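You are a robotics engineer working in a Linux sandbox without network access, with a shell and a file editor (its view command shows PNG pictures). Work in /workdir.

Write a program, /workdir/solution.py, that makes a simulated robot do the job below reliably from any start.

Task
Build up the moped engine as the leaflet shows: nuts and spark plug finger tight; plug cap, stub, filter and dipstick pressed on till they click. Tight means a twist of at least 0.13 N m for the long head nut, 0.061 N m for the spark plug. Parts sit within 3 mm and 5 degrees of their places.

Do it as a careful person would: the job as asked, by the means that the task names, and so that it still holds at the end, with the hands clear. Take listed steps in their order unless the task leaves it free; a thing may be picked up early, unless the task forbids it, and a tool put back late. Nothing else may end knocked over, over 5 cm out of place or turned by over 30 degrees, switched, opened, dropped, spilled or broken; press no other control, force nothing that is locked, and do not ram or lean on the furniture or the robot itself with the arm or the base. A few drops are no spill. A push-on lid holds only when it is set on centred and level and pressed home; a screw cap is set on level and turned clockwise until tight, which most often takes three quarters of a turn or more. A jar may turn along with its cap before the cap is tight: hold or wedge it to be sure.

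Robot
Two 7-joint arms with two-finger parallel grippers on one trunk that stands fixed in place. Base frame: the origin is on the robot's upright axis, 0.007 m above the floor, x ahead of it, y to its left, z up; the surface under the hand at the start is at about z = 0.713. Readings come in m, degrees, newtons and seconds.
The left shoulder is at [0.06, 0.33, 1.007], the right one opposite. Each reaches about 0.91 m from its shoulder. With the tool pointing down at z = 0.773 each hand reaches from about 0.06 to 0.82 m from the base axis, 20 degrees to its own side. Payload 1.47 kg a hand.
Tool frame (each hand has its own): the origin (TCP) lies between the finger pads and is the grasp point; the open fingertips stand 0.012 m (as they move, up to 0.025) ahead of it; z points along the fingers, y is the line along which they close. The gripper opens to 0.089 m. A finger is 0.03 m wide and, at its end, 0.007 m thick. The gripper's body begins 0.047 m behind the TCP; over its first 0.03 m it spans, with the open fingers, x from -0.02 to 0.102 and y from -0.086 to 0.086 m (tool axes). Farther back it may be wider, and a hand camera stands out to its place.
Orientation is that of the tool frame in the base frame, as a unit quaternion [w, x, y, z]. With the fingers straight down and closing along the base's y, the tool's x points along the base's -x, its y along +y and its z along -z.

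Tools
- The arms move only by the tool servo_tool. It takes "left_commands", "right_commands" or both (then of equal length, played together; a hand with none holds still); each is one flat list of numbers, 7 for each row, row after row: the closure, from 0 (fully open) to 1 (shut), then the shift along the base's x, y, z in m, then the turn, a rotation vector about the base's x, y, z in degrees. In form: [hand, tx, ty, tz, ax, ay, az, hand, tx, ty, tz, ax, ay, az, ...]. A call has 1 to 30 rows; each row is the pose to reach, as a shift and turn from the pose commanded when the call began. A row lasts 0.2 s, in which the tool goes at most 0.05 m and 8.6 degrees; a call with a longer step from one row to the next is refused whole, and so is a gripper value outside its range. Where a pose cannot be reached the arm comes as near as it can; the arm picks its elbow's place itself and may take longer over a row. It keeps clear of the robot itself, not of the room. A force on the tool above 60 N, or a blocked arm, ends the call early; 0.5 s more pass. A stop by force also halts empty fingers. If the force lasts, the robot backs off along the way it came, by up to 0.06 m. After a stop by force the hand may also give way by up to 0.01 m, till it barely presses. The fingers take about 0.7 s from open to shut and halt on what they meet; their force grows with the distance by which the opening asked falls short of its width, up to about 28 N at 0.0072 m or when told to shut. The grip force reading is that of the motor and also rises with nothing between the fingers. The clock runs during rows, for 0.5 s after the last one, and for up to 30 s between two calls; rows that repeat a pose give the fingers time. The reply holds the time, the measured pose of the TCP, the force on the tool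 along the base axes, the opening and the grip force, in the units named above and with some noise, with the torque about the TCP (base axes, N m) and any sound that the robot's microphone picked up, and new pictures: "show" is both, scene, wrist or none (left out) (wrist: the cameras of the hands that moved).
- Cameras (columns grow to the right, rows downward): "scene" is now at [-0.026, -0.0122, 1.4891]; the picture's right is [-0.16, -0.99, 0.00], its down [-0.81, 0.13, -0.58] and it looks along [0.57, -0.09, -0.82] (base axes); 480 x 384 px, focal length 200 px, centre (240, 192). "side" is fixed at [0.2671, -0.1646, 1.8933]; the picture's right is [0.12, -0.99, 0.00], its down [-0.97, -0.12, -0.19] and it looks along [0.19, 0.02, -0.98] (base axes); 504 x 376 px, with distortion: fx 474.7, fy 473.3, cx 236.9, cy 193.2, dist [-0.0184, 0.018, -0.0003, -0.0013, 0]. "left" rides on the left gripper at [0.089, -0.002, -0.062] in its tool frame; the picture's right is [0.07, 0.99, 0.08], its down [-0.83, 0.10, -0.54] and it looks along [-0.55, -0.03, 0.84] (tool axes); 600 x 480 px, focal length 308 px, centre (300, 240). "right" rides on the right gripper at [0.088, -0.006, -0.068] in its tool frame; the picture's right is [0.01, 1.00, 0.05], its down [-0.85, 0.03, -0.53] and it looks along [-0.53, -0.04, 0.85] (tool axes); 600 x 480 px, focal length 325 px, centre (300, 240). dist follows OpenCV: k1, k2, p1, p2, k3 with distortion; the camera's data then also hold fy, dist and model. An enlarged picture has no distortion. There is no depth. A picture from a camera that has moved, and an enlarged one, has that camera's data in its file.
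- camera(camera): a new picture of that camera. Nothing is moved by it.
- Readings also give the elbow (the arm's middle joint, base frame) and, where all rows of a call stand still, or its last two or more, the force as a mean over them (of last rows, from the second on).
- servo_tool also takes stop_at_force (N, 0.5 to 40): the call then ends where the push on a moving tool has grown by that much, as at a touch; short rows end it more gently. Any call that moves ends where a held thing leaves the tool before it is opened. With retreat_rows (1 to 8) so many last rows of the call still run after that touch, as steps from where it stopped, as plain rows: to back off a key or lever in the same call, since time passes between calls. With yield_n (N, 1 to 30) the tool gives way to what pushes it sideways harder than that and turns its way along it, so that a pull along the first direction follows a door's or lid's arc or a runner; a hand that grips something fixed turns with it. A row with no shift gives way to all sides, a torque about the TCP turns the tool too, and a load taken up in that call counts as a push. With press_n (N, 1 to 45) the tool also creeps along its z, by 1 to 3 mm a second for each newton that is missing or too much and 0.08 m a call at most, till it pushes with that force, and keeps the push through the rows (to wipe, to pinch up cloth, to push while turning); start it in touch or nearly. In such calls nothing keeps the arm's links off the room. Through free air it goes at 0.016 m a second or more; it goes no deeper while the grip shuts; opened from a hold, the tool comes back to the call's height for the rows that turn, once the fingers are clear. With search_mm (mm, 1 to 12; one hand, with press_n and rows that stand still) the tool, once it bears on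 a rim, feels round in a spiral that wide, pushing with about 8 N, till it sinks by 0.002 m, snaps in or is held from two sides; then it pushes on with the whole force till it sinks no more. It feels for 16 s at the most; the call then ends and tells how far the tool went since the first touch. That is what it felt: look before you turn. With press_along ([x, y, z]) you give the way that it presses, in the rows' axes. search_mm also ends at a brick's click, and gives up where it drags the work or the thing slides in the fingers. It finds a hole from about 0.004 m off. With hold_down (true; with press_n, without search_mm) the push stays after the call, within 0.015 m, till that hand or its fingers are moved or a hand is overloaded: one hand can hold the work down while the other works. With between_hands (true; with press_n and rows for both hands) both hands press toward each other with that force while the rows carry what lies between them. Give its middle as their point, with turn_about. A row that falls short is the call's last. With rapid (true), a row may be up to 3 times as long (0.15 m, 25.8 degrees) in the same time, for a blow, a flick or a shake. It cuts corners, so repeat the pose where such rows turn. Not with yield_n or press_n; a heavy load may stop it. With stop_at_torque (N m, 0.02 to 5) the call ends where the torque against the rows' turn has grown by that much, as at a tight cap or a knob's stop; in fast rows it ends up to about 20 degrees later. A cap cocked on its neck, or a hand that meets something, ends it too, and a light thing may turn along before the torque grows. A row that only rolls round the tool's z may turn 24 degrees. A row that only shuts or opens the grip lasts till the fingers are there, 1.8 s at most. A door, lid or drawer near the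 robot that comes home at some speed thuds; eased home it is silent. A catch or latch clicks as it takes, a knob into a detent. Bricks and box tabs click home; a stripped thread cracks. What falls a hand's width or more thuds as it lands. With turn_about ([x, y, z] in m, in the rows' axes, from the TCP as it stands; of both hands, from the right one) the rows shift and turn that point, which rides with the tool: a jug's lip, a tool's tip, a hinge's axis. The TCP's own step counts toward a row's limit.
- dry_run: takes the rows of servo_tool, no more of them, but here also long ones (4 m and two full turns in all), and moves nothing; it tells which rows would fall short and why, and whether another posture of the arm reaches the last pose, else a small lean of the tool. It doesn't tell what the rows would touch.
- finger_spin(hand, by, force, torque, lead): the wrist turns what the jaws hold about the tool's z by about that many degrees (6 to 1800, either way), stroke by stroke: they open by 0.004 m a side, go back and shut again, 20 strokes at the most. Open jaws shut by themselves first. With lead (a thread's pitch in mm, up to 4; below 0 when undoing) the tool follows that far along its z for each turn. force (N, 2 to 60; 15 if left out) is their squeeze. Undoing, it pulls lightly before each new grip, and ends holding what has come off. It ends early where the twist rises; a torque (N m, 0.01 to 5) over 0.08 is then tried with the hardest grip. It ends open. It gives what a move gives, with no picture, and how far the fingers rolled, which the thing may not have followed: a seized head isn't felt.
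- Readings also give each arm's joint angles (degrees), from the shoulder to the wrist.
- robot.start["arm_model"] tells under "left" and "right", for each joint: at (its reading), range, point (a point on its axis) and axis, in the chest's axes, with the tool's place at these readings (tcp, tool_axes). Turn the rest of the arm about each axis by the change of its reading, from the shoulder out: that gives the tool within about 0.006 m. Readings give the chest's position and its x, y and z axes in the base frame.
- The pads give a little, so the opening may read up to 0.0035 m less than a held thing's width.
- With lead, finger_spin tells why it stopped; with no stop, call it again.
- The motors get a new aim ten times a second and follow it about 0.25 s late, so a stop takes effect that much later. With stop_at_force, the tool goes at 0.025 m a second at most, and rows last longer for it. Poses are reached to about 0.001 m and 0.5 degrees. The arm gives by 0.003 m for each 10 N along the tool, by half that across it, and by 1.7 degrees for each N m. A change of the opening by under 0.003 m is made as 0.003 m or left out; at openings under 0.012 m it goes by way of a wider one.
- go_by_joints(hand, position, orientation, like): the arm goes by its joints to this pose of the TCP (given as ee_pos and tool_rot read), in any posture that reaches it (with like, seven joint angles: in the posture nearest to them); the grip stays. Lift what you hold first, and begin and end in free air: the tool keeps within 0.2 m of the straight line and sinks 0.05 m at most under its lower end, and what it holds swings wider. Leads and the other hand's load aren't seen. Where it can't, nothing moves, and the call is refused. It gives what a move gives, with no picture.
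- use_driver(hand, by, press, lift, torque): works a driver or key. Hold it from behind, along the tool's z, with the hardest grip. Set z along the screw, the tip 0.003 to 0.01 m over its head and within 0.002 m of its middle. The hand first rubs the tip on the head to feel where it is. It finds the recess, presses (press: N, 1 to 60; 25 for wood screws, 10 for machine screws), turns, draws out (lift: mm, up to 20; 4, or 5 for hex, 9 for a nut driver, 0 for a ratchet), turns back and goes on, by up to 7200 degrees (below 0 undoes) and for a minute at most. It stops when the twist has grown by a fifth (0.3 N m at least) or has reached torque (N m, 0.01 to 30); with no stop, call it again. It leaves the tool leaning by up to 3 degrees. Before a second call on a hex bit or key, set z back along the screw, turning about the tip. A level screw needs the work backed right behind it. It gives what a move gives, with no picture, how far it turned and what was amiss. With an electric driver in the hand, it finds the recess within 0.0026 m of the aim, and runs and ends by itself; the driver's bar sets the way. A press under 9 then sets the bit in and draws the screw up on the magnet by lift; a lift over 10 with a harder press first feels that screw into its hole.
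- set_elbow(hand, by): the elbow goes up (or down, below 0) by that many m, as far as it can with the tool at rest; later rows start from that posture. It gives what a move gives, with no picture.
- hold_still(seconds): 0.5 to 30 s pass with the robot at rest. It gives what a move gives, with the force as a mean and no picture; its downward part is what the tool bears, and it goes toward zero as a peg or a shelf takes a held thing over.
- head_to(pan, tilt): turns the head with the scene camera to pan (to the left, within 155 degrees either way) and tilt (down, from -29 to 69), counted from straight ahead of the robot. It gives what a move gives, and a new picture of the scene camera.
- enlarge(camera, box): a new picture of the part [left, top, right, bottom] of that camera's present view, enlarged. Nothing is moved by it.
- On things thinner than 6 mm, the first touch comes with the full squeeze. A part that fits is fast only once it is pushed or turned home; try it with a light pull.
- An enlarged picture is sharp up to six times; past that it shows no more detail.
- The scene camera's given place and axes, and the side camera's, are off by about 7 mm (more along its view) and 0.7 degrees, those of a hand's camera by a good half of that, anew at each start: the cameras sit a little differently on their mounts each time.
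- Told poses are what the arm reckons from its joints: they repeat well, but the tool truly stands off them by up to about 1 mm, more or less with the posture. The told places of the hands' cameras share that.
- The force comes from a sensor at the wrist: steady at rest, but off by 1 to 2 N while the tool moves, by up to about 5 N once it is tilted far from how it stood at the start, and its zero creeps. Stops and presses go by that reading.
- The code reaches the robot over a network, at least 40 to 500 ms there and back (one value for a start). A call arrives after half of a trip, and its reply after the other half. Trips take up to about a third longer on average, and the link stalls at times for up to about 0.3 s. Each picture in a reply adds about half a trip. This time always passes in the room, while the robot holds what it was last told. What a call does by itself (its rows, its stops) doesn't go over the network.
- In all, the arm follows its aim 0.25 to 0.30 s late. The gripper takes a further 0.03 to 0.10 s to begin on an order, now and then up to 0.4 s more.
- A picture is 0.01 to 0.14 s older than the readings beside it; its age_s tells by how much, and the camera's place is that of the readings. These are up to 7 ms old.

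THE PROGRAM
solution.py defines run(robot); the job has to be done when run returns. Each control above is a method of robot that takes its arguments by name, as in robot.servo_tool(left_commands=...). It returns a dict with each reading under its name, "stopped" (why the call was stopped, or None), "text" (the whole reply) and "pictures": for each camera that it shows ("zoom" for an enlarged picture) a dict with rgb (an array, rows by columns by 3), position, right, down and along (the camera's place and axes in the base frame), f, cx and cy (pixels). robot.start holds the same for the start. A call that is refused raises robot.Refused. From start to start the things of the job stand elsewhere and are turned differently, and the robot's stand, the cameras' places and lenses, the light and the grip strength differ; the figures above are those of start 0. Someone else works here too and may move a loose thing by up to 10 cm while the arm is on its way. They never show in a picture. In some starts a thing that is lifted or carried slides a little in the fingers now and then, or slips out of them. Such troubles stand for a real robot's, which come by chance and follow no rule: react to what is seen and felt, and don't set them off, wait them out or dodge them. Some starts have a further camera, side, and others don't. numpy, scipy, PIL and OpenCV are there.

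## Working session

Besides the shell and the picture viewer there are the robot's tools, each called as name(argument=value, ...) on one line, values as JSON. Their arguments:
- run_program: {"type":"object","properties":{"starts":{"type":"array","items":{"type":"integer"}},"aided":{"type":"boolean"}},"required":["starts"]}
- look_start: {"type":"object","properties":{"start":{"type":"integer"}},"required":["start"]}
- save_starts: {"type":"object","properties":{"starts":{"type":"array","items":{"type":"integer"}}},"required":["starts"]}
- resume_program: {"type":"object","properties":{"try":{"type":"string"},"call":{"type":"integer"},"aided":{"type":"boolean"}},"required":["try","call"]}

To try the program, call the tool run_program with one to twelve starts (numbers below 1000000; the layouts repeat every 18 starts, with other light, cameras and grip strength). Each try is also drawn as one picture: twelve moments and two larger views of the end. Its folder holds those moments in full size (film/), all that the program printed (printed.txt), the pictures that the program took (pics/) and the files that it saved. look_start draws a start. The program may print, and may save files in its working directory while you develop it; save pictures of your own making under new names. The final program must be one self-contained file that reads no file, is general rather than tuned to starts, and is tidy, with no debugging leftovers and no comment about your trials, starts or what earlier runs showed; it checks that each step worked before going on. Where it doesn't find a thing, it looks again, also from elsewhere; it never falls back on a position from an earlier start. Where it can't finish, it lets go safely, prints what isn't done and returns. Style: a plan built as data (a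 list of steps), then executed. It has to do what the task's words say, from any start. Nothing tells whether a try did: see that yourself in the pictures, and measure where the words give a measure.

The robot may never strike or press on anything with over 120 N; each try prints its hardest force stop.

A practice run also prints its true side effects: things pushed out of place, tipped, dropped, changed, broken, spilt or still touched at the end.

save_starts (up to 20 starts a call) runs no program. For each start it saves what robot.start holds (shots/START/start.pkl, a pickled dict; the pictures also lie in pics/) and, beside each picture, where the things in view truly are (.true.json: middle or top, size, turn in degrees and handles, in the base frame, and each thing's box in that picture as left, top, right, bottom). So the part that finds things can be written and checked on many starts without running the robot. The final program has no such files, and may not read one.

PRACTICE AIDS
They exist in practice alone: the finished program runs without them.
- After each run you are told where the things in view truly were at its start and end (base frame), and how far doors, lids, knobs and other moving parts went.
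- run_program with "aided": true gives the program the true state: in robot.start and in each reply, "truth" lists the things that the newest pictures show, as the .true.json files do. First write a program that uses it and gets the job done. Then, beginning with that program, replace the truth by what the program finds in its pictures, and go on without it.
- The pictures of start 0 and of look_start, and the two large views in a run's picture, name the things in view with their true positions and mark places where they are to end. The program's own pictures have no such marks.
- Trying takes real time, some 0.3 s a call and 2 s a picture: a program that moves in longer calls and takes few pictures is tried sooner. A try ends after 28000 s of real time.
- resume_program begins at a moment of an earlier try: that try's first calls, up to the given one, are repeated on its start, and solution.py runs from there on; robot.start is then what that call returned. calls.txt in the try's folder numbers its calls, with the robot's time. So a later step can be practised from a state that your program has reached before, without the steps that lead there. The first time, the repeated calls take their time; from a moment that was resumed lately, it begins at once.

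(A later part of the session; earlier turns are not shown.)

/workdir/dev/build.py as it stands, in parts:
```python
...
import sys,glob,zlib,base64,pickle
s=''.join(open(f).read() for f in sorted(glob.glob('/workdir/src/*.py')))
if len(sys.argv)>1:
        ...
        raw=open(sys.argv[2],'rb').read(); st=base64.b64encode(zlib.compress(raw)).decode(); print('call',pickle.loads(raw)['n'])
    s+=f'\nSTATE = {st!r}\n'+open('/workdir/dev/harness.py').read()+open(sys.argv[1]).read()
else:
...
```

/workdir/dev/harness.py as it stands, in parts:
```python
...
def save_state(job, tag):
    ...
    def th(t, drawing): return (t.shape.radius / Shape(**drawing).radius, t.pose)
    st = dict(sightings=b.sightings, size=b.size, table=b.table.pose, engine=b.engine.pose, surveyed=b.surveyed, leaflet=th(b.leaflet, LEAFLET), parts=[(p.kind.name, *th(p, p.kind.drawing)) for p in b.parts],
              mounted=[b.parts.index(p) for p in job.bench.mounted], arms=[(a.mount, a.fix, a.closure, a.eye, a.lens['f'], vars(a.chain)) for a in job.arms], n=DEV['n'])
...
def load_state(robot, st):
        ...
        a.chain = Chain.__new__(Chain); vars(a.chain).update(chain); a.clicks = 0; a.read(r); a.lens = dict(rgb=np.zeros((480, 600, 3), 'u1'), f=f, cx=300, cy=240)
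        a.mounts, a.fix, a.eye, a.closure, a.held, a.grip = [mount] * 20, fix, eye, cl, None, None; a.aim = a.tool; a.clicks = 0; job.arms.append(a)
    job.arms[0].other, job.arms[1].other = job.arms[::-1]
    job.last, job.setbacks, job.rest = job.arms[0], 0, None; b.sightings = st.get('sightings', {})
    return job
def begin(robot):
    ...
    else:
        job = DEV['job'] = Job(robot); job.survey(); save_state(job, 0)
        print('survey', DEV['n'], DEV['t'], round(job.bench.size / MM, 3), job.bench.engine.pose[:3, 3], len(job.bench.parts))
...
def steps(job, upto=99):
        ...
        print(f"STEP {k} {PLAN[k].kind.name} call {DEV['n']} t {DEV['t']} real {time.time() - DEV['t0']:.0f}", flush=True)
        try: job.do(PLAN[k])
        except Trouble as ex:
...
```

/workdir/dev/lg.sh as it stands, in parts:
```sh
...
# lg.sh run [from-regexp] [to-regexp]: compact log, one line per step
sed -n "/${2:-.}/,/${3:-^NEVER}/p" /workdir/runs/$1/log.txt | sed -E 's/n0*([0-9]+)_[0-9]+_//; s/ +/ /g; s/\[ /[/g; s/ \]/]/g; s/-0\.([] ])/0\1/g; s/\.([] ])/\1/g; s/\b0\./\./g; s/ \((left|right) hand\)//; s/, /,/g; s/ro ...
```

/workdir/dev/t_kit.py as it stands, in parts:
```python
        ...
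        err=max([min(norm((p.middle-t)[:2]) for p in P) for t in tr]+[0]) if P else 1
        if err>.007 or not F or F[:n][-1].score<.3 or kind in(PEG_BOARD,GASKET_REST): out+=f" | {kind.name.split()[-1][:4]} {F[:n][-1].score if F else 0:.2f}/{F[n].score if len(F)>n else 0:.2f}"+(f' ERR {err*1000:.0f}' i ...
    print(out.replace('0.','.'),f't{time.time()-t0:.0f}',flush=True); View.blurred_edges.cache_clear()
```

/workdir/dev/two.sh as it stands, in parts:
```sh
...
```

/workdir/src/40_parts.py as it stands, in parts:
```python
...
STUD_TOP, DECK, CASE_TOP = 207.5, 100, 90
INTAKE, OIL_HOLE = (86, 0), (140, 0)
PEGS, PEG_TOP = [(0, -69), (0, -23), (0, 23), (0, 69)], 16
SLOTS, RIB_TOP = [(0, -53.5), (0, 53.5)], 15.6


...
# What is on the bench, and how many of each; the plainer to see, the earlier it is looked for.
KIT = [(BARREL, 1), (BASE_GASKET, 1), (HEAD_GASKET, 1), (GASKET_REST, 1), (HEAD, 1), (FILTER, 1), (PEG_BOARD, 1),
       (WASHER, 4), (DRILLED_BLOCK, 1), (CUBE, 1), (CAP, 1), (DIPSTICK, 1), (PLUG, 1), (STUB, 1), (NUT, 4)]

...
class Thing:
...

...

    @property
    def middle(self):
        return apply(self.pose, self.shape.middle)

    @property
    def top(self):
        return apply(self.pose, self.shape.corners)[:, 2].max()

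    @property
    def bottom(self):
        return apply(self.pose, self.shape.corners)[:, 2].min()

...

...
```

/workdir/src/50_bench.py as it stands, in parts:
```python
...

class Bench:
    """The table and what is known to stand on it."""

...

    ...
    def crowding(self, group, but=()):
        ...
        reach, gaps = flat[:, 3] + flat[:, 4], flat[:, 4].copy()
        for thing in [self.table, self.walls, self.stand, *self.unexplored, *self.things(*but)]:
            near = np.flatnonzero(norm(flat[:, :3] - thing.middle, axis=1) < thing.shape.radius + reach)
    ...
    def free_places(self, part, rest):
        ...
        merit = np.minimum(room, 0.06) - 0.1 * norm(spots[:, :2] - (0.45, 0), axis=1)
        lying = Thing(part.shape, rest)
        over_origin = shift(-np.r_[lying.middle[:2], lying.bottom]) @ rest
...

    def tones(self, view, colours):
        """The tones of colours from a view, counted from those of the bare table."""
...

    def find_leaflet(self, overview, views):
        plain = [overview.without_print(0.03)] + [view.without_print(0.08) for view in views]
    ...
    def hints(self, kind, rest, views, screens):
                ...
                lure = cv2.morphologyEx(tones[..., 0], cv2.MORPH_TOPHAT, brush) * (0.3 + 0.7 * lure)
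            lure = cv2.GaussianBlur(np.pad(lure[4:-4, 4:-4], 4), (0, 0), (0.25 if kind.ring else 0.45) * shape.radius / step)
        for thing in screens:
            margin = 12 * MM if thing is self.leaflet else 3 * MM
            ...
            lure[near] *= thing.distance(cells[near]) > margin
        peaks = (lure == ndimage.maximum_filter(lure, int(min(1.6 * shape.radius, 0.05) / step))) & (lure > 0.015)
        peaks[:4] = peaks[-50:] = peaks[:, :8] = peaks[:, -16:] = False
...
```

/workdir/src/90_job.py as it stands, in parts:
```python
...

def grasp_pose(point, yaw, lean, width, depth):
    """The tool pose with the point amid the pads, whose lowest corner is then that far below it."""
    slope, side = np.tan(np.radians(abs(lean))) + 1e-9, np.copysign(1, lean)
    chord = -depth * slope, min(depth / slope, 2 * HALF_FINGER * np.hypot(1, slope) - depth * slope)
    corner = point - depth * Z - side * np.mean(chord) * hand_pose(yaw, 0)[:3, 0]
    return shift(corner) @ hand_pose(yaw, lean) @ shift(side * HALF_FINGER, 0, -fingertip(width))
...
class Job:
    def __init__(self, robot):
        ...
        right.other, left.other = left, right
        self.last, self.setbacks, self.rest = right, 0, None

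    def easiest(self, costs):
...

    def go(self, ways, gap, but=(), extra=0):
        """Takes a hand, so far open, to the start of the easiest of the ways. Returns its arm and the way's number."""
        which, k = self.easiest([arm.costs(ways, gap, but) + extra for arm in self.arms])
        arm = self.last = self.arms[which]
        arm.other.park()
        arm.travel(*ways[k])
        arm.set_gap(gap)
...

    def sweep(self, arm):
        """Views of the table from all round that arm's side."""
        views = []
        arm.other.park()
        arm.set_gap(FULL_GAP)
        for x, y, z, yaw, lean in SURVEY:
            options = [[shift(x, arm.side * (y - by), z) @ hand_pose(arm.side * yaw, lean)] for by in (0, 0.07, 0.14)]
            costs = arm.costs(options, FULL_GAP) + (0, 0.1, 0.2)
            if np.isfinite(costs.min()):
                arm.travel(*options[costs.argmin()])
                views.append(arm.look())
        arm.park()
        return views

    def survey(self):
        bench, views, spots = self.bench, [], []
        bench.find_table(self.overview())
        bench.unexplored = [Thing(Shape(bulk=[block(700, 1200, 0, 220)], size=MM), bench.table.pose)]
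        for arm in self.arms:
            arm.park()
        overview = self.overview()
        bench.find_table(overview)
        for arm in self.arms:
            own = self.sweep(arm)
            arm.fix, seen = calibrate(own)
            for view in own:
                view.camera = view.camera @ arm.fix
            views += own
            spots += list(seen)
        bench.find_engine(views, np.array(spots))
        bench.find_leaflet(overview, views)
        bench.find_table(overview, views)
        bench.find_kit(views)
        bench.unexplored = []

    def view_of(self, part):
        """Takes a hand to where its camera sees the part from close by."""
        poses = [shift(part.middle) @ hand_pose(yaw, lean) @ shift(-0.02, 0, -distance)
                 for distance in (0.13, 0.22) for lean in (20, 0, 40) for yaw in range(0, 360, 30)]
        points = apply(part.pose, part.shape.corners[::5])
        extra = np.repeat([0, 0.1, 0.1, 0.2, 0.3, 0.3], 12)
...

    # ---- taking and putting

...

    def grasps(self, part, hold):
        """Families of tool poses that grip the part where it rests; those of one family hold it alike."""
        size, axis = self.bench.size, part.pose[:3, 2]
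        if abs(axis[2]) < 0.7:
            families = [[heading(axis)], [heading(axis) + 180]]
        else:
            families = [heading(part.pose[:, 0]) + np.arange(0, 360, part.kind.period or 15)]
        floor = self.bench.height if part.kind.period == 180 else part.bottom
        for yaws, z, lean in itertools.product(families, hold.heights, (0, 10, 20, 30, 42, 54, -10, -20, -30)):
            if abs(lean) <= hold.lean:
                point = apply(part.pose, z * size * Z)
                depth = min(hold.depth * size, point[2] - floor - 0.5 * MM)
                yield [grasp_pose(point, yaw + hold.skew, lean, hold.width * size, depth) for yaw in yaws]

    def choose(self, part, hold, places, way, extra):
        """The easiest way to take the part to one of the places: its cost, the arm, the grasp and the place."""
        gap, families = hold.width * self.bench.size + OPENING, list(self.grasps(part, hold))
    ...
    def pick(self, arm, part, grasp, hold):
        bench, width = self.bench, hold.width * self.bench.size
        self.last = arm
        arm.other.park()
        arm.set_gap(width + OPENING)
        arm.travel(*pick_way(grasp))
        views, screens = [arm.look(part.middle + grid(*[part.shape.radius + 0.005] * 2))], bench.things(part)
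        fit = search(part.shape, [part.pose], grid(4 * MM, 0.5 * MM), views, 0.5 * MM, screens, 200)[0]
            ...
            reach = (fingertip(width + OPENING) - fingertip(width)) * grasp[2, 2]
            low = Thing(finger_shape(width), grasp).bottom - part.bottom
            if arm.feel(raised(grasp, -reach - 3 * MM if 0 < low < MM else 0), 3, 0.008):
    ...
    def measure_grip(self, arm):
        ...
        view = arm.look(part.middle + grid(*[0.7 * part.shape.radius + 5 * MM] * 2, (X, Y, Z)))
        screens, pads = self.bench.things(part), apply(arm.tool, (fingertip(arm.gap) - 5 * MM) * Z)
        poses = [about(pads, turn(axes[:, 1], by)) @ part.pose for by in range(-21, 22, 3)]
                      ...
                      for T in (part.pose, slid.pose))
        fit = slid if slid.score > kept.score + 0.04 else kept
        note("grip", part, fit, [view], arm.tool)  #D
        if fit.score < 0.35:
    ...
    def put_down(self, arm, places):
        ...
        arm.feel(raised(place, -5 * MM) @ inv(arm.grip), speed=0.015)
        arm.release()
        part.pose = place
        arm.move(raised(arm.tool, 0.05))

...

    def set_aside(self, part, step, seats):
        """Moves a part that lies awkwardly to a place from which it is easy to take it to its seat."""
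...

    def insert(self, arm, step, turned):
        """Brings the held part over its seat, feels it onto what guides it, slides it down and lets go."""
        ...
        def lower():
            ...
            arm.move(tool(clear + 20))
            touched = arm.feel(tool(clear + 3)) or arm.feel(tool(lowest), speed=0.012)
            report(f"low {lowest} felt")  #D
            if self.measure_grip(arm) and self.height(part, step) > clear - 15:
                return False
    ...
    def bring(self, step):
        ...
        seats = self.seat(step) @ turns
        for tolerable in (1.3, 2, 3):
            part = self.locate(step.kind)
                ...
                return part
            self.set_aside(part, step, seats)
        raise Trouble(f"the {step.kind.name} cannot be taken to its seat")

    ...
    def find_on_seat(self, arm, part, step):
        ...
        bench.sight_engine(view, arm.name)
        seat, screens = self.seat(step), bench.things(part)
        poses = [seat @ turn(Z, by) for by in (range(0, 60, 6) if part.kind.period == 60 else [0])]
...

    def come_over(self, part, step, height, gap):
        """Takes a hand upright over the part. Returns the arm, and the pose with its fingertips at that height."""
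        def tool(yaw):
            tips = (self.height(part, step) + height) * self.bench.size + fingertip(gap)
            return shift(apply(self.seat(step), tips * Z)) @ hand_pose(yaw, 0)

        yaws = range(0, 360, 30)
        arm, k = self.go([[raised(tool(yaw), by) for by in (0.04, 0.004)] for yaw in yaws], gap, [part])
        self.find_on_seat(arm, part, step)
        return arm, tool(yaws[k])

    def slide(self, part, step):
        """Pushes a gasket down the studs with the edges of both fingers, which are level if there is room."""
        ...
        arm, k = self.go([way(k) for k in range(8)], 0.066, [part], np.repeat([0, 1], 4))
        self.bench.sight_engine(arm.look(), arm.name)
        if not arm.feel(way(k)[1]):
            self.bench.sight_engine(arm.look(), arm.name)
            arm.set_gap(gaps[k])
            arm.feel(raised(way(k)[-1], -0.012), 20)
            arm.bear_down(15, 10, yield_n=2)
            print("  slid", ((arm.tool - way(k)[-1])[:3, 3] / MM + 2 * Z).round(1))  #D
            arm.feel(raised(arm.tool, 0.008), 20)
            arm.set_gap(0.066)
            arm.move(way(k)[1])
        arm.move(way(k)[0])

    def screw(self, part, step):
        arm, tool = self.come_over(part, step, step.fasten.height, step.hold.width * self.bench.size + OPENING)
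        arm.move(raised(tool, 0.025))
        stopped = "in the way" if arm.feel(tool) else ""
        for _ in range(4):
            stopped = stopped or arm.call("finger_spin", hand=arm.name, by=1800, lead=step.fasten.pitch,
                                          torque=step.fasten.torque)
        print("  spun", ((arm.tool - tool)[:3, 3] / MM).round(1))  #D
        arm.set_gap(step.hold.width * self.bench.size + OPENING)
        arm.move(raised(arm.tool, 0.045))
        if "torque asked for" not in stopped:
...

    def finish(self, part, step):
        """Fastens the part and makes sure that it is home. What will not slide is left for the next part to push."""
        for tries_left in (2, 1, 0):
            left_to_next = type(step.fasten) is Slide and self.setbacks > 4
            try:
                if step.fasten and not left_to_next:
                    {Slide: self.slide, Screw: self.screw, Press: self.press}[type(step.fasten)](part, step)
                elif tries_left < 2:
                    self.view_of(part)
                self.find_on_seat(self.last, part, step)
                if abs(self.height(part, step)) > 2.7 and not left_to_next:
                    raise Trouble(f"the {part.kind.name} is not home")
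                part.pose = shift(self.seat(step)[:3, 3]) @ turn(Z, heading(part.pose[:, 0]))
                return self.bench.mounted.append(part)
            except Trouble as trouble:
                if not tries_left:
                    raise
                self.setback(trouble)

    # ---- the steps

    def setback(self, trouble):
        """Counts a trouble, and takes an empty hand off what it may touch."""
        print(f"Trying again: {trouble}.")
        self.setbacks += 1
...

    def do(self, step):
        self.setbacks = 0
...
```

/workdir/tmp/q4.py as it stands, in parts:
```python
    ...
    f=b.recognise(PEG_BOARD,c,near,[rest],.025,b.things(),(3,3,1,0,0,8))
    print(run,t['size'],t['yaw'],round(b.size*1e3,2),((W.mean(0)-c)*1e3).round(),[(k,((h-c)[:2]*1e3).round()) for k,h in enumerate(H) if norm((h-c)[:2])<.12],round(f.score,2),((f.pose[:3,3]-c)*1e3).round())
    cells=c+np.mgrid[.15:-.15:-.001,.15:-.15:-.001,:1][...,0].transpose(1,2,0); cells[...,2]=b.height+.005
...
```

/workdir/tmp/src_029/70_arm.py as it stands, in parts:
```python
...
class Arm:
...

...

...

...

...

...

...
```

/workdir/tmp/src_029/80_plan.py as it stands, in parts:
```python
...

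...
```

View /workdir/tmp/a.png

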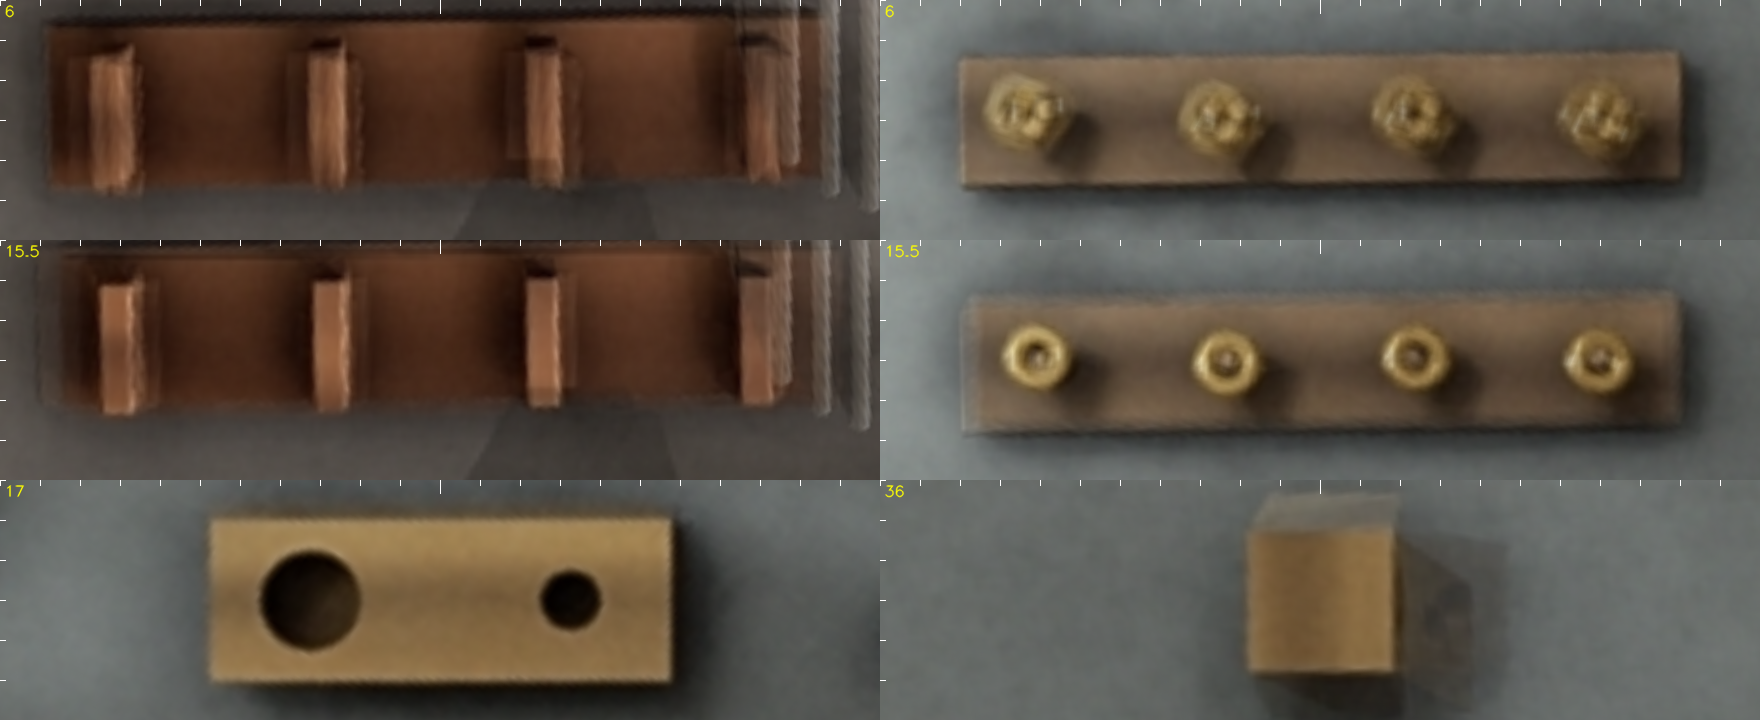

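```bash
cd /workdir && sed -i "s/    t=\[t for t in truth if t\['name'\]=='washer peg board'\]\[0\]; c=np.array(t\['centre'\]); W=\(.*\)$/    W=\1; c=W.mean(0)/; s/t\['size'\],t\['yaw'\],//" tmp/q4.py && OMP_NUM_THREADS=1 python tmp/q4.py
```

```text
025_start21 1.01 [0. 0. 0.] [] 0.75 [ -1.   0. -20.]
026_start44 1.02 [0. 0. 0.] [(0, array([ 38., -15.]))] 0.77 [ -1.   0. -18.]
029_start55 1.04 [0. 0. 0.] [(0, array([90., 13.]))] 0.74 [ -0.  -0. -20.]
029_start54 1.04 [0. 0. 0.] [(1, array([5., 6.]))] 0.78 [ -1.  -1. -18.]
027_start45 1.0 [0. 0. 0.] [(0, array([-2., -0.]))] 0.79 [ -1.   0. -18.]
025_start31 0.97 [0. 0. 0.] [(0, array([ 82., -56.]))] 0.72 [  0.  -1. -18.]
```

View /workdir/tmp/a.png

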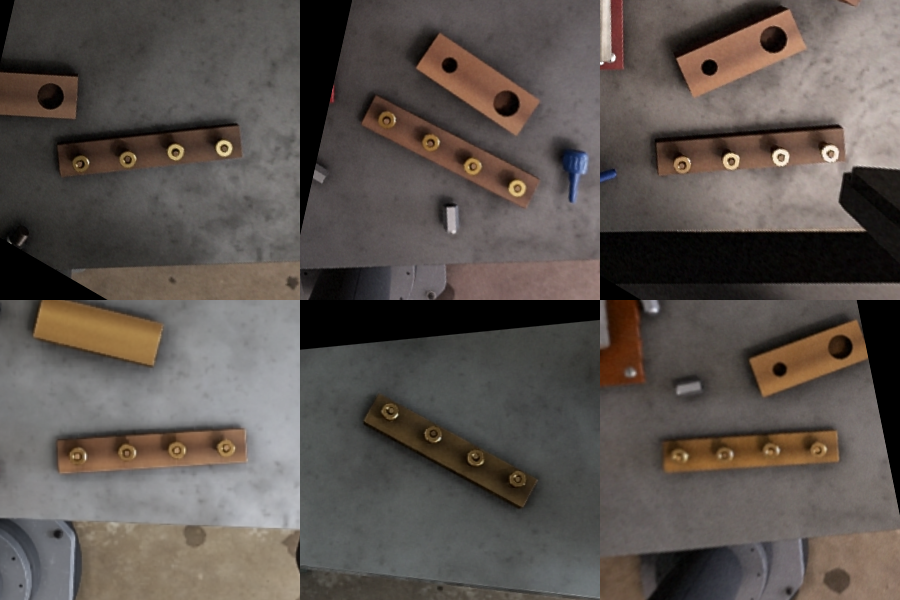

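```bash
cd /workdir && cat > tmp/e1.py <<'E'
exec(open('/workdir/tmp/ed.py').read())
f='50_bench.py'
sub(f,'''            lure = cv2.GaussianBlur(np.pad(lure[4:-4, 4:-4], 4), (0, 0), (0.25 if kind.ring else 0.45) * shape.radius / step)
''','''            stamps = [footprint(apply(turn(Z, yaw) @ rest, shape.corners) / step) for yaw in range(0, 180, 12)]
            lure = np.max([cv2.filter2D(np.pad(lure[4:-4, 4:-4], 4), -1, stamp) for stamp in stamps], 0)
''')
sub(f,'''class Bench:''','''def footprint(corners):
    """A filter that answers best to a patch which has just the corners' outline."""
    half = int(abs(corners[:, :2]).max()) + 10
    patch = np.zeros((2 * half + 1,) * 2, np.float32)
    cv2.fillConvexPoly(patch, cv2.convexHull((corners[:, :2] + half).round().astype(np.int32)), 1)
    return (cv2.GaussianBlur(patch, (0, 0), 1.2) - 0.5 * cv2.GaussianBlur(patch, (0, 0), 5)) / patch.sum()


class Bench:''')
sub(f,"(lure > 0.015)","(lure > 0.01)")
sub('40_parts.py','''KIT = [(BARREL, 1), (BASE_GASKET, 1), (HEAD_GASKET, 1), (GASKET_REST, 1), (HEAD, 1), (FILTER, 1), (PEG_BOARD, 1),
       (WASHER, 4), (DRILLED_BLOCK, 1), (CUBE, 1), (CAP, 1)''','''KIT = [(BARREL, 1), (BASE_GASKET, 1), (HEAD_GASKET, 1), (HEAD, 1), (FILTER, 1), (PEG_BOARD, 1), (WASHER, 4),
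       (DRILLED_BLOCK, 1), (GASKET_REST, 1), (CUBE, 1), (CAP, 1)''')
E
python tmp/e1.py; sed -i 's/kind in(PEG_BOARD,GASKET_REST)/kind in(PEG_BOARD,GASKET_REST,DRILLED_BLOCK,NUT)/' dev/t_kit.py; OMP_NUM_THREADS=1 nohup dev/two.sh dev/t_kit.py > /dev/null 2>&1 &
sleep 8; echo started
```

```text
started
```

```bash
cd /workdir && cat > tmp/e1.py <<'E'
exec(open('/workdir/tmp/ed.py').read())
def cut(f,a,b,new):
    p='/workdir/src/'+f; s=open(p).read(); i=s.index(a); j=s.index(b,i) if b else len(s); open(p,'w').write(s[:i]+new+s[j:])
f='70_arm.py'
sub(f,'''        self.aim, self.closure = self.tool, closure(self.gap)
''','''        self.aim, self.closure, self.parked = self.tool, closure(self.gap), self.bulk()
''')
sub(f,'''                part, self.held = self.held, None
''','''                part, self.held = self.held, None
                part.pose = raised(part.pose, self.bench.height - part.bottom)
''')
sub(f,'''    def look(self, points=None):''','''    def adjust(self, views, correction):
        """Corrects the camera's pose, for these views and all later ones."""
        self.fix = self.fix @ correction
        for view in views:
            view.camera = view.camera @ correction

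    def look(self, points=None):''')
cut(f,'    def link_crowding','        gaps = norm','''    def bulk(self):
        """The arm with its hand, as it stands, as a few balls."""
        return np.r_[self.chain.links(self.joints[None])[0, :, :4], [[*apply(self.tool, -0.07 * Z), 0.11]]]

    def link_crowding(self, joints):
        """How near the arm's links come to the room and to the other, parked arm, for each link in each posture."""
        links, others = self.chain.links(joints), self.other.parked
''')
sub(f,'''            self.travel(spot)
''','''            self.travel(spot)
        self.parked = self.bulk()
''')
sub(f,'''    def set_gap(self, gap):''','''    def shove(self, home):
        """Pushes down toward a pose, as hard as it takes, and eases off. Tells whether the hand has got there."""
        self.feel(raised(home, -4 * MM), 6, 0.012)
        for force in (12, 20, 28, 36, 45, 45):
            if (self.tool - home)[2, 3] > 1.5 * MM:
                self.bear_down(force, 15, yield_n=2)
                print("  shoved", force, ((self.tool - home)[:3, 3] / MM).round(1))  #D
        self.bear_down(3, 12, yield_n=2)
        print("  eased", ((self.tool - home)[:3, 3] / MM).round(1))  #D
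        return abs((self.tool - home)[2, 3]) < 2.8 * MM

    def set_gap(self, gap):''')

f='80_plan.py'
sub(f,'''# A part is screwed''','''# A part is pushed down the studs by the fingertips, that far apart, on its top, which lies at that height.
Push = namedtuple("Push", "height gap")

# A part is screwed''')
sub(f,"(0, 0, 101.5), STUD_TOP, 2)","(0, 0, 101.5), STUD_TOP, 2, Push(66, 44))")
sub(f,"(0, 0, 167.5), STUD_TOP, 9)","(0, 0, 167.5), STUD_TOP, 9, Push(1.5, 44))")
sub(f,"(0, 0, 169), STUD_TOP, 2)","(0, 0, 169), STUD_TOP, 2, Push(22, 20))")

f='40_parts.py'
sub(f,"INTAKE, OIL_HOLE = (86, 0), (140, 0)","INTAKE, BARE_CASE, OIL_HOLE = (86, 0), (113, 0), (140, 0)")
sub(f,'''PEGS, PEG_TOP = [(0, -69), (0, -23), (0, 23), (0, 69)], 16
SLOTS, RIB_TOP = [(0, -53.5), (0, 53.5)], 15.6
''','''PEGS, PEG_TOP, RIB_TOP = [(0, -69), (0, -23), (0, 23), (0, 69)], 16, 15.6
''')
sub(f,'''    @property
    def is_rack(self):''','''    @property
    def tilt(self):
        return angle(self.pose[:3, 2], Z)

    @property
    def is_flat(self):
        return self.shape.middle[2] < MM

    @property
    def is_rack(self):''')

f='50_bench.py'
cut(f,'        lying = Thing(part.shape, rest)','    def tones','''        return np.array([shift(spot) @ turn(Z, yaw) @ resting(part.shape, rest)
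                         for spot in spots[np.argsort(-merit)[:14]] for yaw in range(0, 360, 30)])

    def lanes(self, part):
        """Ways to drag a flat part till one end juts over the front or the right edge, and how cramped they are."""
        table, start = self.table, np.r_[part.middle[:2], self.height]
        bends = apply(inv(table.pose), self.cells(0.03)[2:-3, 2:-3].reshape(-1, 3))
        bends, sides = np.tile(bends, (2, 1)), np.repeat([0, 1], len(bends))
        ends = np.where(np.eye(3)[sides], table.shape.corners.min(0) + 9 * MM, bends)
        corners = apply(table.pose, np.stack([bends, ends]))
        spots = np.r_[np.linspace(start, corners[0], 20), np.linspace(*corners, 20)]
        room = np.min([thing.distance(spots.reshape(-1, 3) + 5 * MM * Z) for thing in self.things(part)], 0)
        cramp = 1 + (np.maximum(part.shape.radius + 8 * MM - room, 0) / (3 * MM)) ** 2
        costs = np.sum(cramp.reshape(40, -1)[1:] * norm(np.diff(spots, axis=0), axis=2), 0)
        order = np.argsort(costs)
        distinct = order[np.sort(np.unique(ends[order] // 0.06, axis=0, return_index=True)[1])[:12]]
        lanes, yaw = [], heading(part.pose[:, 0])
        for k in distinct:
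            by = (heading(table.pose[:, sides[k]]) - yaw + 90) % 180 - 90
            lanes.append([shift(spots[n, k]) @ turn(Z, yaw + by * min(n / 30, 1)) for n in (0, 10, 20, 30, 39)])
        return np.array(lanes), costs[distinct]

''')
sub(f,'''    def find_leaflet(self''','''    def lift(self, by):
        for thing in (self.table, self.engine, self.leaflet):
            thing.pose = raised(thing.pose, by)
        self.surveyed = self.engine.pose

    def height_error(self, views):
        """How much higher than it is the engine appears in these views."""
        engine = self.engine
        near = clearest(views, apply(engine.pose, engine.shape.corners[::9]), (), 8)
        return (refine(engine.shape, engine.pose, near, (3, 3, 3, 0, 0, 1), 4 * MM, count=600).pose - engine.pose)[2, 3]

    def find_leaflet(self''')
sub(f,'''    @property
    def height(self):''','''    def keep_above(self, height):
        """Has the hands stay that far (mm) above the table, on which unknown things stand."""
        self.unexplored = [Thing(Shape(bulk=[block(700, 1200, 0, height)], size=MM), self.table.pose)]

    @property
    def height(self):''')

f='90_job.py'
sub(f,'''        self.last, self.setbacks, self.rest = right, 0, None
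''','''        self.last, self.setbacks, self.rest, self.searched = right, 0, None, []
''')
sub(f,'''        arm = self.last = self.arms[which]
        arm.other.park()
''','''        arm = self.turn_to(self.arms[which])
''')
sub(f,'''    def go(self, ways''','''    def turn_to(self, arm):
        arm.other.park()
        self.last = arm
        return arm

    def go(self, ways''')
cut(f,'    def sweep(self','    # ---- taking and putting','''    def sweep(self, arm):
        """Views of the table from all round that arm's side; after a setback, from somewhat different places."""
        views, scatter = [], CHANCE.normal(0, (0.03, 0.03, 0, 15, 3), np.shape(SURVEY))
        self.turn_to(arm).set_gap(FULL_GAP)
        for x, y, z, yaw, lean in SURVEY + scatter * (self.setbacks > 0):
            options = [[shift(x, arm.side * (y - by), z) @ hand_pose(arm.side * yaw, lean)] for by in (0, 0.07, 0.14)]
            costs = arm.costs(options, FULL_GAP) + (0, 0.1, 0.2)
            if np.isfinite(costs.min()):
                arm.travel(*options[costs.argmin()])
                views.append(arm.look())
        arm.park()
        return views

    def feel_engine(self):
        """How much higher than it was seen the crankcase's top is felt to be."""
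        spot = apply(self.bench.engine.pose, np.multiply((*BARE_CASE, CASE_TOP), self.bench.size)) + fingertip(0) * Z
        ways = [[shift(spot + by * Z) @ hand_pose(yaw, 0) for by in (0.05, 0.009)] for yaw in range(0, 360, 30)]
        arm, k = self.go(ways, 0)
        arm.move(ways[k][1])
        touched = arm.feel(raised(ways[k][1], -0.018), 3, 0.004)
        error = arm.tool[2, 3] - spot[2]
        print("  felt engine", round(error / MM, 1))  #D
        arm.move(ways[k][0])
        if not touched:
            raise Trouble("the engine is not where it seemed to be")
        return error

    def survey(self):
        """Finds the table, the engine and the kit, and trues up the hand cameras on the way."""
        bench, spots = self.bench, []
        bench.find_table(self.overview())
        bench.keep_above(220)
        for arm in self.arms:
            arm.park()
        overview = self.overview()
        bench.find_table(overview)
        sweeps = {arm: self.sweep(arm) for arm in self.arms}
        for arm, own in sweeps.items():
            correction, seen = calibrate(own)
            arm.adjust(own, correction)
            spots += list(seen)
        views = sum(sweeps.values(), [])
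        bench.find_engine(views, np.array(spots))
        bench.find_leaflet(overview, views)
        bench.keep_above(75)
        bench.lift(self.feel_engine())
        for arm, own in sweeps.items():
            print("  camera off", round(bench.height_error(own) / MM, 1))  #D
            arm.adjust(own, shift(bench.height_error(own) * Z))
        bench.find_table(overview, views)
        bench.find_kit(views)
        bench.unexplored = []

    def view_of(self, part):
        """Takes a hand to where its camera sees the part from close by."""
        poses = [shift(part.middle) @ hand_pose(yaw, lean) @ shift(-0.02, 0, -distance)
                 for distance in (0.13, 0.22) for lean in (20, 0, 40) for yaw in range(0, 360, 30)]
        return self.view_from(poses, np.repeat([0, 0.1, 0.1, 0.2, 0.3, 0.3], 12), part)

    def view_from(self, poses, costs, part):
        """A view of the part from the easiest of the tool poses from which nothing hides it."""
        points = apply(part.pose, part.shape.corners[::5])
        hidden = [np.any([t.hides(points, apply(T, self.last.eye), -MM) for t in self.bench.things(part)], 0).mean()
                  for T in poses]
        arm = self.go([[T] for T in poses], 0.06, extra=costs + 3 * np.array(hidden))[0]
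        return arm.look(part.middle + grid(*[part.shape.radius + 0.01] * 2))

    def inspect(self, part):
        """Looks at a part from close by, from two sides if in doubt, and corrects its pose. Tells if it is there."""
        bench, kind, views, level = self.bench, part.kind, [self.view_of(part)], part.bottom - self.bench.height
        rests = [resting(part.shape, part.pose, level)]
        fit = bench.recognise(kind, part.middle, views, rests, 8 * MM, bench.fixtures, (3, 3, 0, 0, 0, 8))
        note("locate", part, fit, views)  #D
        if fit.score < 0.55 or self.setbacks:
            beside = [self.last.tool @ shift(by * Y) for by in (-0.08, 0.08, -0.04, 0.04)]
            views.append(self.view_from(beside, (0, 0, 0.5, 0.5), part))
            rests += [resting(part.shape, turn(Y, tilt), z) for tilt in sorted({tilt for tilt, _ in kind.rests})
                      for z in np.unique(np.maximum(level + np.arange(-10, 11, 5) * MM, 0))]
            fit = bench.recognise(kind, part.middle, views, rests, 15 * MM, bench.fixtures, (3, 3, 2, 4, 4, 8))
            note("again", part, fit, views)  #D
            print("  lies", round(angle(fit.pose[:3, 2], Z), 1), round((Thing(part.shape, fit.pose).bottom - bench.height) / MM, 1))  #D
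        part.pose = fit.pose
        if part.bottom < bench.height + 2 * MM:
            part.pose = raised(part.pose, bench.height - part.bottom)
        return fit.score > 0.42

    def look_round(self, arm):
        """Whole views from above where the hand is."""
        views, place = [], np.r_[arm.tool[:2, 3], self.bench.height]
        for lean in (35, 10, -5):
            options = [[shift(place) @ hand_pose(yaw, lean) @ shift(-0.3 * Z)] for yaw in range(0, 360, 30)]
            with suppress(Trouble):
                views.append(self.go(options, FULL_GAP)[0].look())
        return views

    def leads(self, kind):
        """What may be a loose part of that kind: one that is known, then what views from near and far suggest."""
        def promise(fit):
            return fit.score * 0.6 ** sum(norm(fit.pose[:3, 3] - place) < 0.015 for place in self.searched)

        bench = self.bench
        yield from [part for part in bench.all_of(kind) if part not in bench.mounted][:1]
        for look in (lambda: self.look_round(self.last), lambda: sum(map(self.sweep, self.arms), [])):
            views = look()
            fits = bench.find(kind, views, 1, bench.fixtures if self.setbacks % 3 == 2 else bench.things()) if views else []
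            print("  leads", [(round(f.score, 2), f.pose[:3, 3].round(3)) for f in fits[:3]])  #D
            for fit in sorted((fit for fit in fits if fit.score > 0.2), key=promise, reverse=True)[:3]:
                self.searched.append(fit.pose[:3, 3])
                bench.parts.append(Thing(bench.shape(kind), fit.pose, kind))
                yield bench.parts[-1]

    def locate(self, kind):
        """A loose part of that kind, just seen from close by."""
        for part in self.leads(kind):
            try:
                is_there = self.inspect(part)
            finally:
                self.bench.parts.remove(part)
            if is_there:
                self.bench.confirm(part)
                return part
        raise Trouble(f"no {kind.name} is to be seen")

''')
cut(f,'    def grasps(self','    def choose','''    def grasps(self, part, hold):
        """Families of tool poses that grip the part where it rests; those of one family hold it alike."""
        size, floor, frame = self.bench.size, self.bench.height, np.eye(4)
        if part.tilt < 40:
            frame, families = pose(part.pose[:3, :3]), [range(0, 360, part.kind.period or 15)]
        else:
            families = heading(part.pose[:, 2 if part.tilt < 150 else 0]) + np.array([[0], [180]])
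        ends = (0, -26, 26) if part.is_flat and part.bottom < floor + 8 * MM else (0,)
        for yaws, x, z, lean in itertools.product(families, ends, hold.heights, (0, 10, 20, 30, 42, 54, -10, -20, -30)):
            if abs(lean) <= hold.lean:
                point = apply(part.pose, np.multiply((x, 0, z), size))
                depth = hold.depth * size if part.is_flat else min(hold.depth * size, point[2] - floor - 0.5 * MM)
                yield [shift(point) @ frame @ grasp_pose(yaw + hold.skew, lean, hold.width * size, depth)
                       for yaw in yaws]

''')
sub(f,'''def grasp_pose(point, yaw, lean, width, depth):
    """The tool pose with the point amid''','''def grasp_pose(yaw, lean, width, depth):
    """The tool pose with the origin amid''')
sub(f,"corner = point - depth * Z -","corner = -depth * Z -")
sub(f,'''        self.last = arm
        arm.other.park()
        arm.set_gap(width + OPENING)
''','''        self.turn_to(arm).set_gap(width + OPENING)
''')
sub(f,"0.005] * 2))], bench.things(part)","0.005] * 2))], bench.fixtures")
sub(f,"grasp).bottom - part.bottom","grasp).bottom - bench.height")
cut(f,'        screens, pads = self','        fit = slid if','''        screens, pads = self.bench.fixtures, apply(arm.tool, (fingertip(arm.gap) - 5 * MM) * Z)

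        def fit_within(tilts, reach):
            poses = [about(pads, turn(axes[:, 1], by)) @ part.pose for by in tilts]
            rough = search(part.shape, poses, grid(reach, 0.8 * MM, axes.T[::2]), [view], 0.4 * MM, screens, 200)[0]
            return refine(part.shape, rough.pose, [view], (1, 0.3, 1, 1, 3, 1), 1.5 * MM, screens, axes)

        fits = [fit_within([0], 0), fit_within([0], 4 * MM), fit_within(range(-21, 22, 3), 10 * MM)]
''')
sub(f,"        fit = slid if slid.score > kept.score + 0.04 else kept\n","        fit = fits[np.argmax([fit.score - doubt for fit, doubt in zip(fits, (0, 0.03, 0.07))])]\n")
cut(f,'    def set_aside','    def insert','''    def handy_places(self, part, step, seats):
        """Bare places on the table from which the part, resting as it does, is easy to take to its seat."""
        gap, places = step.hold.width * self.bench.size + OPENING, self.bench.free_places(part, part.pose)
        grasps = [family[0] for family in self.grasps(part, step.hold)]
        handy = inv(part.pose) @ min(grasps, key=lambda grasp: awkwardness(grasp, part))
        onward = np.min([arm.costs([pick_way(T) for T in places @ handy], gap, [part])
                         + arm.costs([self.seat_way(step, T) for T in seats @ handy], gap, [part]).min()
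                         for arm in self.arms], 0)
        return places[np.argsort(onward)[:12]]

    def set_aside(self, part, step, seats):
        """Moves a part that lies awkwardly to a handier place; one that has tumbled is turned toward upright."""
        if part.tilt < step.hold.lean + 45:
            choices = [self.handy_places(part, step, seats)]
        else:
            choices = [self.bench.free_places(part, turn(Y, tilt))[:36] for tilt in (0, 90, -90)]
        for places, hold in itertools.product(choices, (step.hold, *self.makeshift_holds(part, step.hold))):
            cost, arm, grasp, _ = self.choose(part, hold, places, pick_way, lambda g: angle(g[:3, 2], -Z) / 200)
            if arm:
                print("  aside", round(angle(places[0][:3, 2], Z)), hold.skew, round(cost, 2), arm.name, round(angle(grasp[:3, 2], -Z)))  #D
                self.pick(arm, part, grasp, hold)
                return self.put_down(arm, places)
        raise Trouble(f"there is no room to grip the {part.kind.name}")

    def drag_to_edge(self, part):
        """Drags a gasket that lies too flat to be gripped, with a fingertip on each side of its bore."""
        gap, (lanes, costs) = 44 * self.bench.size, self.bench.lanes(part)
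        over = part.top - self.bench.height + 4 * MM
        ways = [raised(lane @ hand_pose(yaw, 0), fingertip(gap) + over) for lane in lanes for yaw in range(0, 360, 90)]
        arm, k = self.go([[raised(way[0], 0.05), *way] for way in ways], gap, [part], np.repeat(costs, 4))
        print("  drag", costs[k // 4].round(2), ways[k][::2, :2, 3].round(3).tolist())  #D
        arm.feel(raised(ways[k][0], -over - 2 * MM), speed=0.012)
        for goal in ways[k][1:]:
            arm.check(arm.straight(raised(goal, (arm.aim - goal)[2, 3]), 0.04, press_n=5))
            print("  dragged", ((raised(arm.tool, over) - goal)[:3, 3] / MM).round(1), arm.force.round())  #D
        part.pose = lanes[k // 4][-1]
        arm.move(raised(arm.tool, 0.05))

''')
sub(f,'''speed=0.012)
            report(f"low''','''speed=0.012)
            touched = touched or self.height(part, step) > lowest + 1
            report(f"low''')
sub(f,'''            arm.release()
            arm.move(raised(arm.tool, (clear + 30''','''            arm.release()
            part.pose = arm.tool @ arm.grip
            arm.move(raised(arm.tool, (clear + 30''')
sub(f,"for tolerable in (1.3, 2, 3):","for tolerable in (1.3, 2, 3, 3):")
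sub(f,'''            self.set_aside(part, step, seats)
''','''            if part.is_flat:
                self.drag_to_edge(part)
            else:
                self.set_aside(part, step, seats)
''')
sub(f,"seat, screens = self.seat(step), bench.things(part)","seat, screens = self.seat(step), bench.fixtures")
cut(f,'    def come_over','    def slide','''    def come_over(self, part, step, height, gap):
        """Takes a hand upright over the part. Returns the arm, and the pose with its fingertips at that height."""
        def tool(yaw):
            tips = (self.height(part, step) + height) * self.bench.size + fingertip(gap)
            return raised(self.seat(step), tips) @ hand_pose(yaw, 0)

        yaws, clear = range(0, 360, 30), max(step.mouth - step.seat[2] - height, 0) * self.bench.size
        arm, k = self.go([[raised(tool(yaw), by) for by in (clear + 0.04, 0.004)] for yaw in yaws], gap, [part])
        self.find_on_seat(arm, part, step)
        return arm, tool(yaws[k])

''')
cut(f,'''        self.bench.sight_engine(arm.look(), arm.name)
        if not arm.feel(way(k)[1])''','    def screw','''        self.bench.sight_engine(arm.look(), arm.name)
        home = not arm.feel(way(k)[1])
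        if home:
            self.bench.sight_engine(arm.look(), arm.name)
            arm.set_gap(gaps[k])
            home = arm.shove(raised(way(k)[-1], -0.002))
            arm.feel(raised(arm.tool, 0.008), 20)
            arm.set_gap(0.066)
            arm.move(way(k)[1])
        arm.move(way(k)[0])
        if not home:
            raise Trouble(f"the {part.kind.name} sticks")

    def push(self, part, step):
        arm, tool = self.come_over(part, step, step.fasten.height, step.fasten.gap * self.bench.size)
        above = arm.tool
        home = arm.shove(raised(tool, -self.height(part, step) * self.bench.size))
        arm.move(above)
        if not home:
            raise Trouble(f"the {part.kind.name} sticks")

''')
cut(f,'    def finish','    # ---- the steps','''    def finish(self, part, step):
        """Fastens the part and makes sure that it is home. What will not slide is left for the next part to push."""
        fasten = {Slide: self.slide, Push: self.push, Screw: self.screw, Press: self.press}.get(type(step.fasten))
        for tries_left in (3, 2, 1, 0):
            left_to_next = fasten == self.slide and not tries_left
            try:
                if fasten and not left_to_next:
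                    fasten(part, step)
                elif tries_left < 3:
                    self.view_of(part)
                self.find_on_seat(self.last, part, step)
                if abs(self.height(part, step)) > (2.7 if fasten == self.screw else 6) and not left_to_next:
                    raise Trouble(f"the {part.kind.name} is not home")
                part.pose = shift(self.seat(step)[:3, 3]) @ turn(Z, heading(part.pose[:, 0]))
                return self.bench.mounted.append(part)
            except Trouble as trouble:
                if not tries_left:
                    raise
                self.setback(trouble)

''')
cut(f,'    def do(self, step)',None,'''    def fit(self, step):
        self.finish(self.bring(step), step)

    def persist(self, action, *arguments):
        """Tries an action till it works or has met too many setbacks."""
        self.setbacks, self.searched = 0, []
        while True:
            try:
                return action(*arguments)
            except Trouble as trouble:
                self.setback(trouble)
                self.let_go()
                if self.setbacks >= 14:
                    raise


def run(robot):
    job, steps = Job(robot), list(PLAN)
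    try:
        job.persist(job.survey)
        while steps:
            job.persist(job.fit, steps[0])
            steps.pop(0)
        print("The engine is built up.")
    except Trouble as trouble:
        print(f"Stopped: {trouble}. Not done: {', '.join(step.kind.name for step in steps)}.")
    for arm in (job.last, job.last.other) if job.bench.table else ():
        with suppress(Trouble):
            arm.park()
''')
sub(f,'''        print(f"Trying again: {trouble}.")''','''        print(f"Setback: {trouble}.")''')
sub('50_bench.py',"for thing in [self.table, self.walls, self.stand, *self.unexplored, *self.things(*but)]:","for thing in filter(None, [self.table, self.walls, self.stand, *self.unexplored, *self.things(*but)]):")
E
python tmp/e1.py && cat >> tmp/ed.py <<'E'
def cut(f,a,b,new):
    p='/workdir/src/'+f; s=open(p).read(); i=s.index(a); j=s.index(b,i) if b else len(s); open(p,'w').write(s[:i]+new+s[j:])
E
sed -i 's/Trying again: (the )?/(Trying again|Setback): (the )?/' dev/lg.sh
python - <<'E'
p='/workdir/dev/harness.py'; s=open(p).read()
s=s.replace("a.aim = a.tool; a.clicks = 0; job.arms.append(a)","a.aim = a.tool; a.clicks = 0; a.parked = st['parked'][len(job.arms)] if 'parked' in st else a.bulk(); job.arms.append(a)")
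s=s.replace("st = dict(sightings","st = dict(parked=[a.parked for a in job.arms], sightings")
s=s.replace("job.last, job.setbacks, job.rest = job.arms[0], 0, None;","job.last, job.setbacks, job.rest, job.searched = job.arms[0], 0, None, [];")
s=s.replace("job.survey(); save_state","job.persist(job.survey); save_state").replace("try: job.do(PLAN[k])","try: job.persist(job.fit, PLAN[k])")
open(p,'w').write(s)
E
python dev/build.py; cat tmp/o1 tmp/o2
```

```text
long 816             for place in self.hints(kind, rest, views, [t for t in known if not (support and t.is_rack)])[:2 * count + 6]:
long 1483             fits = bench.find(kind, views, 1, bench.fixtures if self.setbacks % 3 == 2 else bench.things()) if views else []
1891 lines 97147 bytes
21 | boar .75/.32 | bloc .81/.46 | rest .59/.08 | nut .41/.18 t61
24 | boar .81/.23 | bloc .89/.32 | rest .58/.12 | nut .47/.15 t63
```

```bash
cd /workdir && cat > tmp/e1.py <<'E'
exec(open('/workdir/tmp/ed.py').read())
sub('90_job.py'," if job.bench.table else ():",":")
sub('90_job.py','''            views = look()
            fits = bench.find(kind, views, 1, bench.fixtures if self.setbacks % 3 == 2 else bench.things()) if views else []
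''','''            views, trusted = look(), bench.fixtures if self.setbacks % 3 == 2 else bench.things()
            fits = bench.find(kind, views, 1, trusted) if views else []
''')
sub('50_bench.py','''            for place in self.hints(kind, rest, views, [t for t in known if not (support and t.is_rack)])[:2 * count + 6]:
''','''            taken = [thing for thing in known if not (support and thing.is_rack)]
            for place in self.hints(kind, rest, views, taken)[:2 * count + 6]:
''')
E
python tmp/e1.py; python dev/build.py; sleep 540; cat tmp/o1 tmp/o2
```

```text
1892 lines 97176 bytes
21 | boar .75/.32 | bloc .81/.46 | rest .59/.08 | nut .41/.18 t61
25 | boar .72/.20 | bloc .78/.20 | rest .52/.00 | nut .49/.28 t64
31 | boar .73/.27 | bloc .84/.13 | rest .51/.09 | nut .39/.21 t86
38 | boar .76/.30 | bloc .89/.18 | rest .28/.11 | nut .51/.23 t63
36 | boar .86/.25 | bloc .86/.18 | rest .12/.10 ERR 1000 | nut .42/.25 t63
39 | boar .76/.31 | bloc .87/.43 | rest .63/.12 | nut .48/.18 t62
41 | boar .78/.25 | bloc .89/.36 | rest .59/.00 | nut .49/.16 t62
46 | boar .73/.28 | bloc .51/.39 | rest .11/.00 ERR 1000 | nut .46/.23 t60
49 | boar .79/.31 | bloc .88/.15 | rest .51/.11 | nut .47/.22 t64
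24 | boar .81/.23 | bloc .89/.32 | rest .58/.12 | nut .47/.15 t63
29 | boar .81/.30 | bloc .89/.52 | rest .47/.22 | nut .47/.23 t57
34 | boar .75/.26 | bloc .88/.36 | rest .44/.19 | nut .52/.48 ERR 71 t61
44 | boar .77/.25 | bloc .87/.10 | rest .62/.12 | nut .50/.18 t61
37 | boar .70/.21 | bloc .77/.18 | rest .18/.00 ERR 1000 | nut .36/.24 t88
40 | boar .80/.32 | bloc .86/.42 | rest .44/.11 | nut .47/.16 t63
45 | boar .82/.20 | bloc .78/.19 | rest .61/.11 | nut .39/.38 ERR 144 t89
48 | boar .76/.25 | bloc .89/.14 | rest .46/.16 | nut .46/.22 t64
```

```bash
cd /workdir && sleep 240; tail -n 4 tmp/o1; tail -n 5 tmp/o2; cat > tmp/q4.py <<'E'
exec(open('/workdir/dev/t_kit.py').read().split('for run in')[0])
ims=[]
for run in sys.argv[1:]:
    job,V=survey_of(run); b=job.bench; truth=truth_of(run); b.parts=[]; b.find_table(overview_of(run),V); f0=b.find; FF={}
    def find(kind,*a): FF[kind.name]=f0(kind,*a); return FF[kind.name]
    b.find=find; b.find_kit(V); row=[]
    W=np.array([w['centre'] for w in truth if w['name']=='long head nut']); print(W[:,:2].tolist())
    for f in FF['head nut'][:5]:
        c=apply(f.pose,b.shape(NUT).middle); print(round(f.score,2),c.round(3),round(angle(f.pose[:3,2],Z)))
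        near=clearest(V,c+grid(.015,.015),b.fixtures,6)
        cells=c+np.mgrid[.06:-.06:-.0005,.06:-.06:-.0005,:1][...,0].transpose(1,2,0)
        row.append(near[0].flatten(near[0].rgb,cells))
    ims.append(np.hstack(row))
cv2.imwrite('/workdir/tmp/a.png',np.vstack(ims)[...,::-1])
E
OMP_NUM_THREADS=1 python tmp/q4.py 025_start34 027_start45
```

```text
55 | boar .74/.26 | bloc .80/.16 | rest .48/.08 | nut .45/.23 t65
58 | boar .79/.26 | bloc .83/.45 | rest .30/.11 | nut .47/.14 t64
63 | boar .83/.20 | bloc .84/.15 | rest .62/.04 | nut .47/.19 t63
66 | boar .54/.25 | bloc .84/.16 | rest .52/.10 | nut .40/.24 t62
54 | boar .78/.25 | bloc .87/.21 | rest .24/.11 ERR 1000 | nut .37/.20 t84
57 | boar .75/.31 | bloc .87/.55 | rest .66/.10 | nut .45/.18 t62
59 | boar .81/.30 | bloc .91/.48 | rest .66/.00 | nut .51/.15 t62
64 | boar .75/.26 | bloc .47/.40 | rest .14/.13 ERR 1000 | nut .44/.24 t58
67 | boar .73/.29 | bloc .81/.53 | rest .48/.09 | nut .46/.19 t59
[[0.409, -0.091], [0.407, -0.163], [0.337, -0.17], [0.581, -0.256]]
0.58 [ 0.581 -0.257  0.733] 90
0.54 [ 0.409 -0.093  0.733] 90
0.53 [ 0.335 -0.172  0.733] 90
0.52 [ 0.905 -0.107  0.733] 90
0.48 [ 0.407 -0.165  0.733] 90
[[0.76, -0.297], [0.571, -0.408], [0.433, -0.454], [0.73, -0.485]]
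0.56 [ 0.759 -0.297  0.736] 90
0.49 [ 0.729 -0.484  0.731] 90
0.46 [ 0.57  -0.408  0.731] 90
0.39 [0.881 0.248 0.731] 90
0.38 [1.038 0.252 0.738] 0
```

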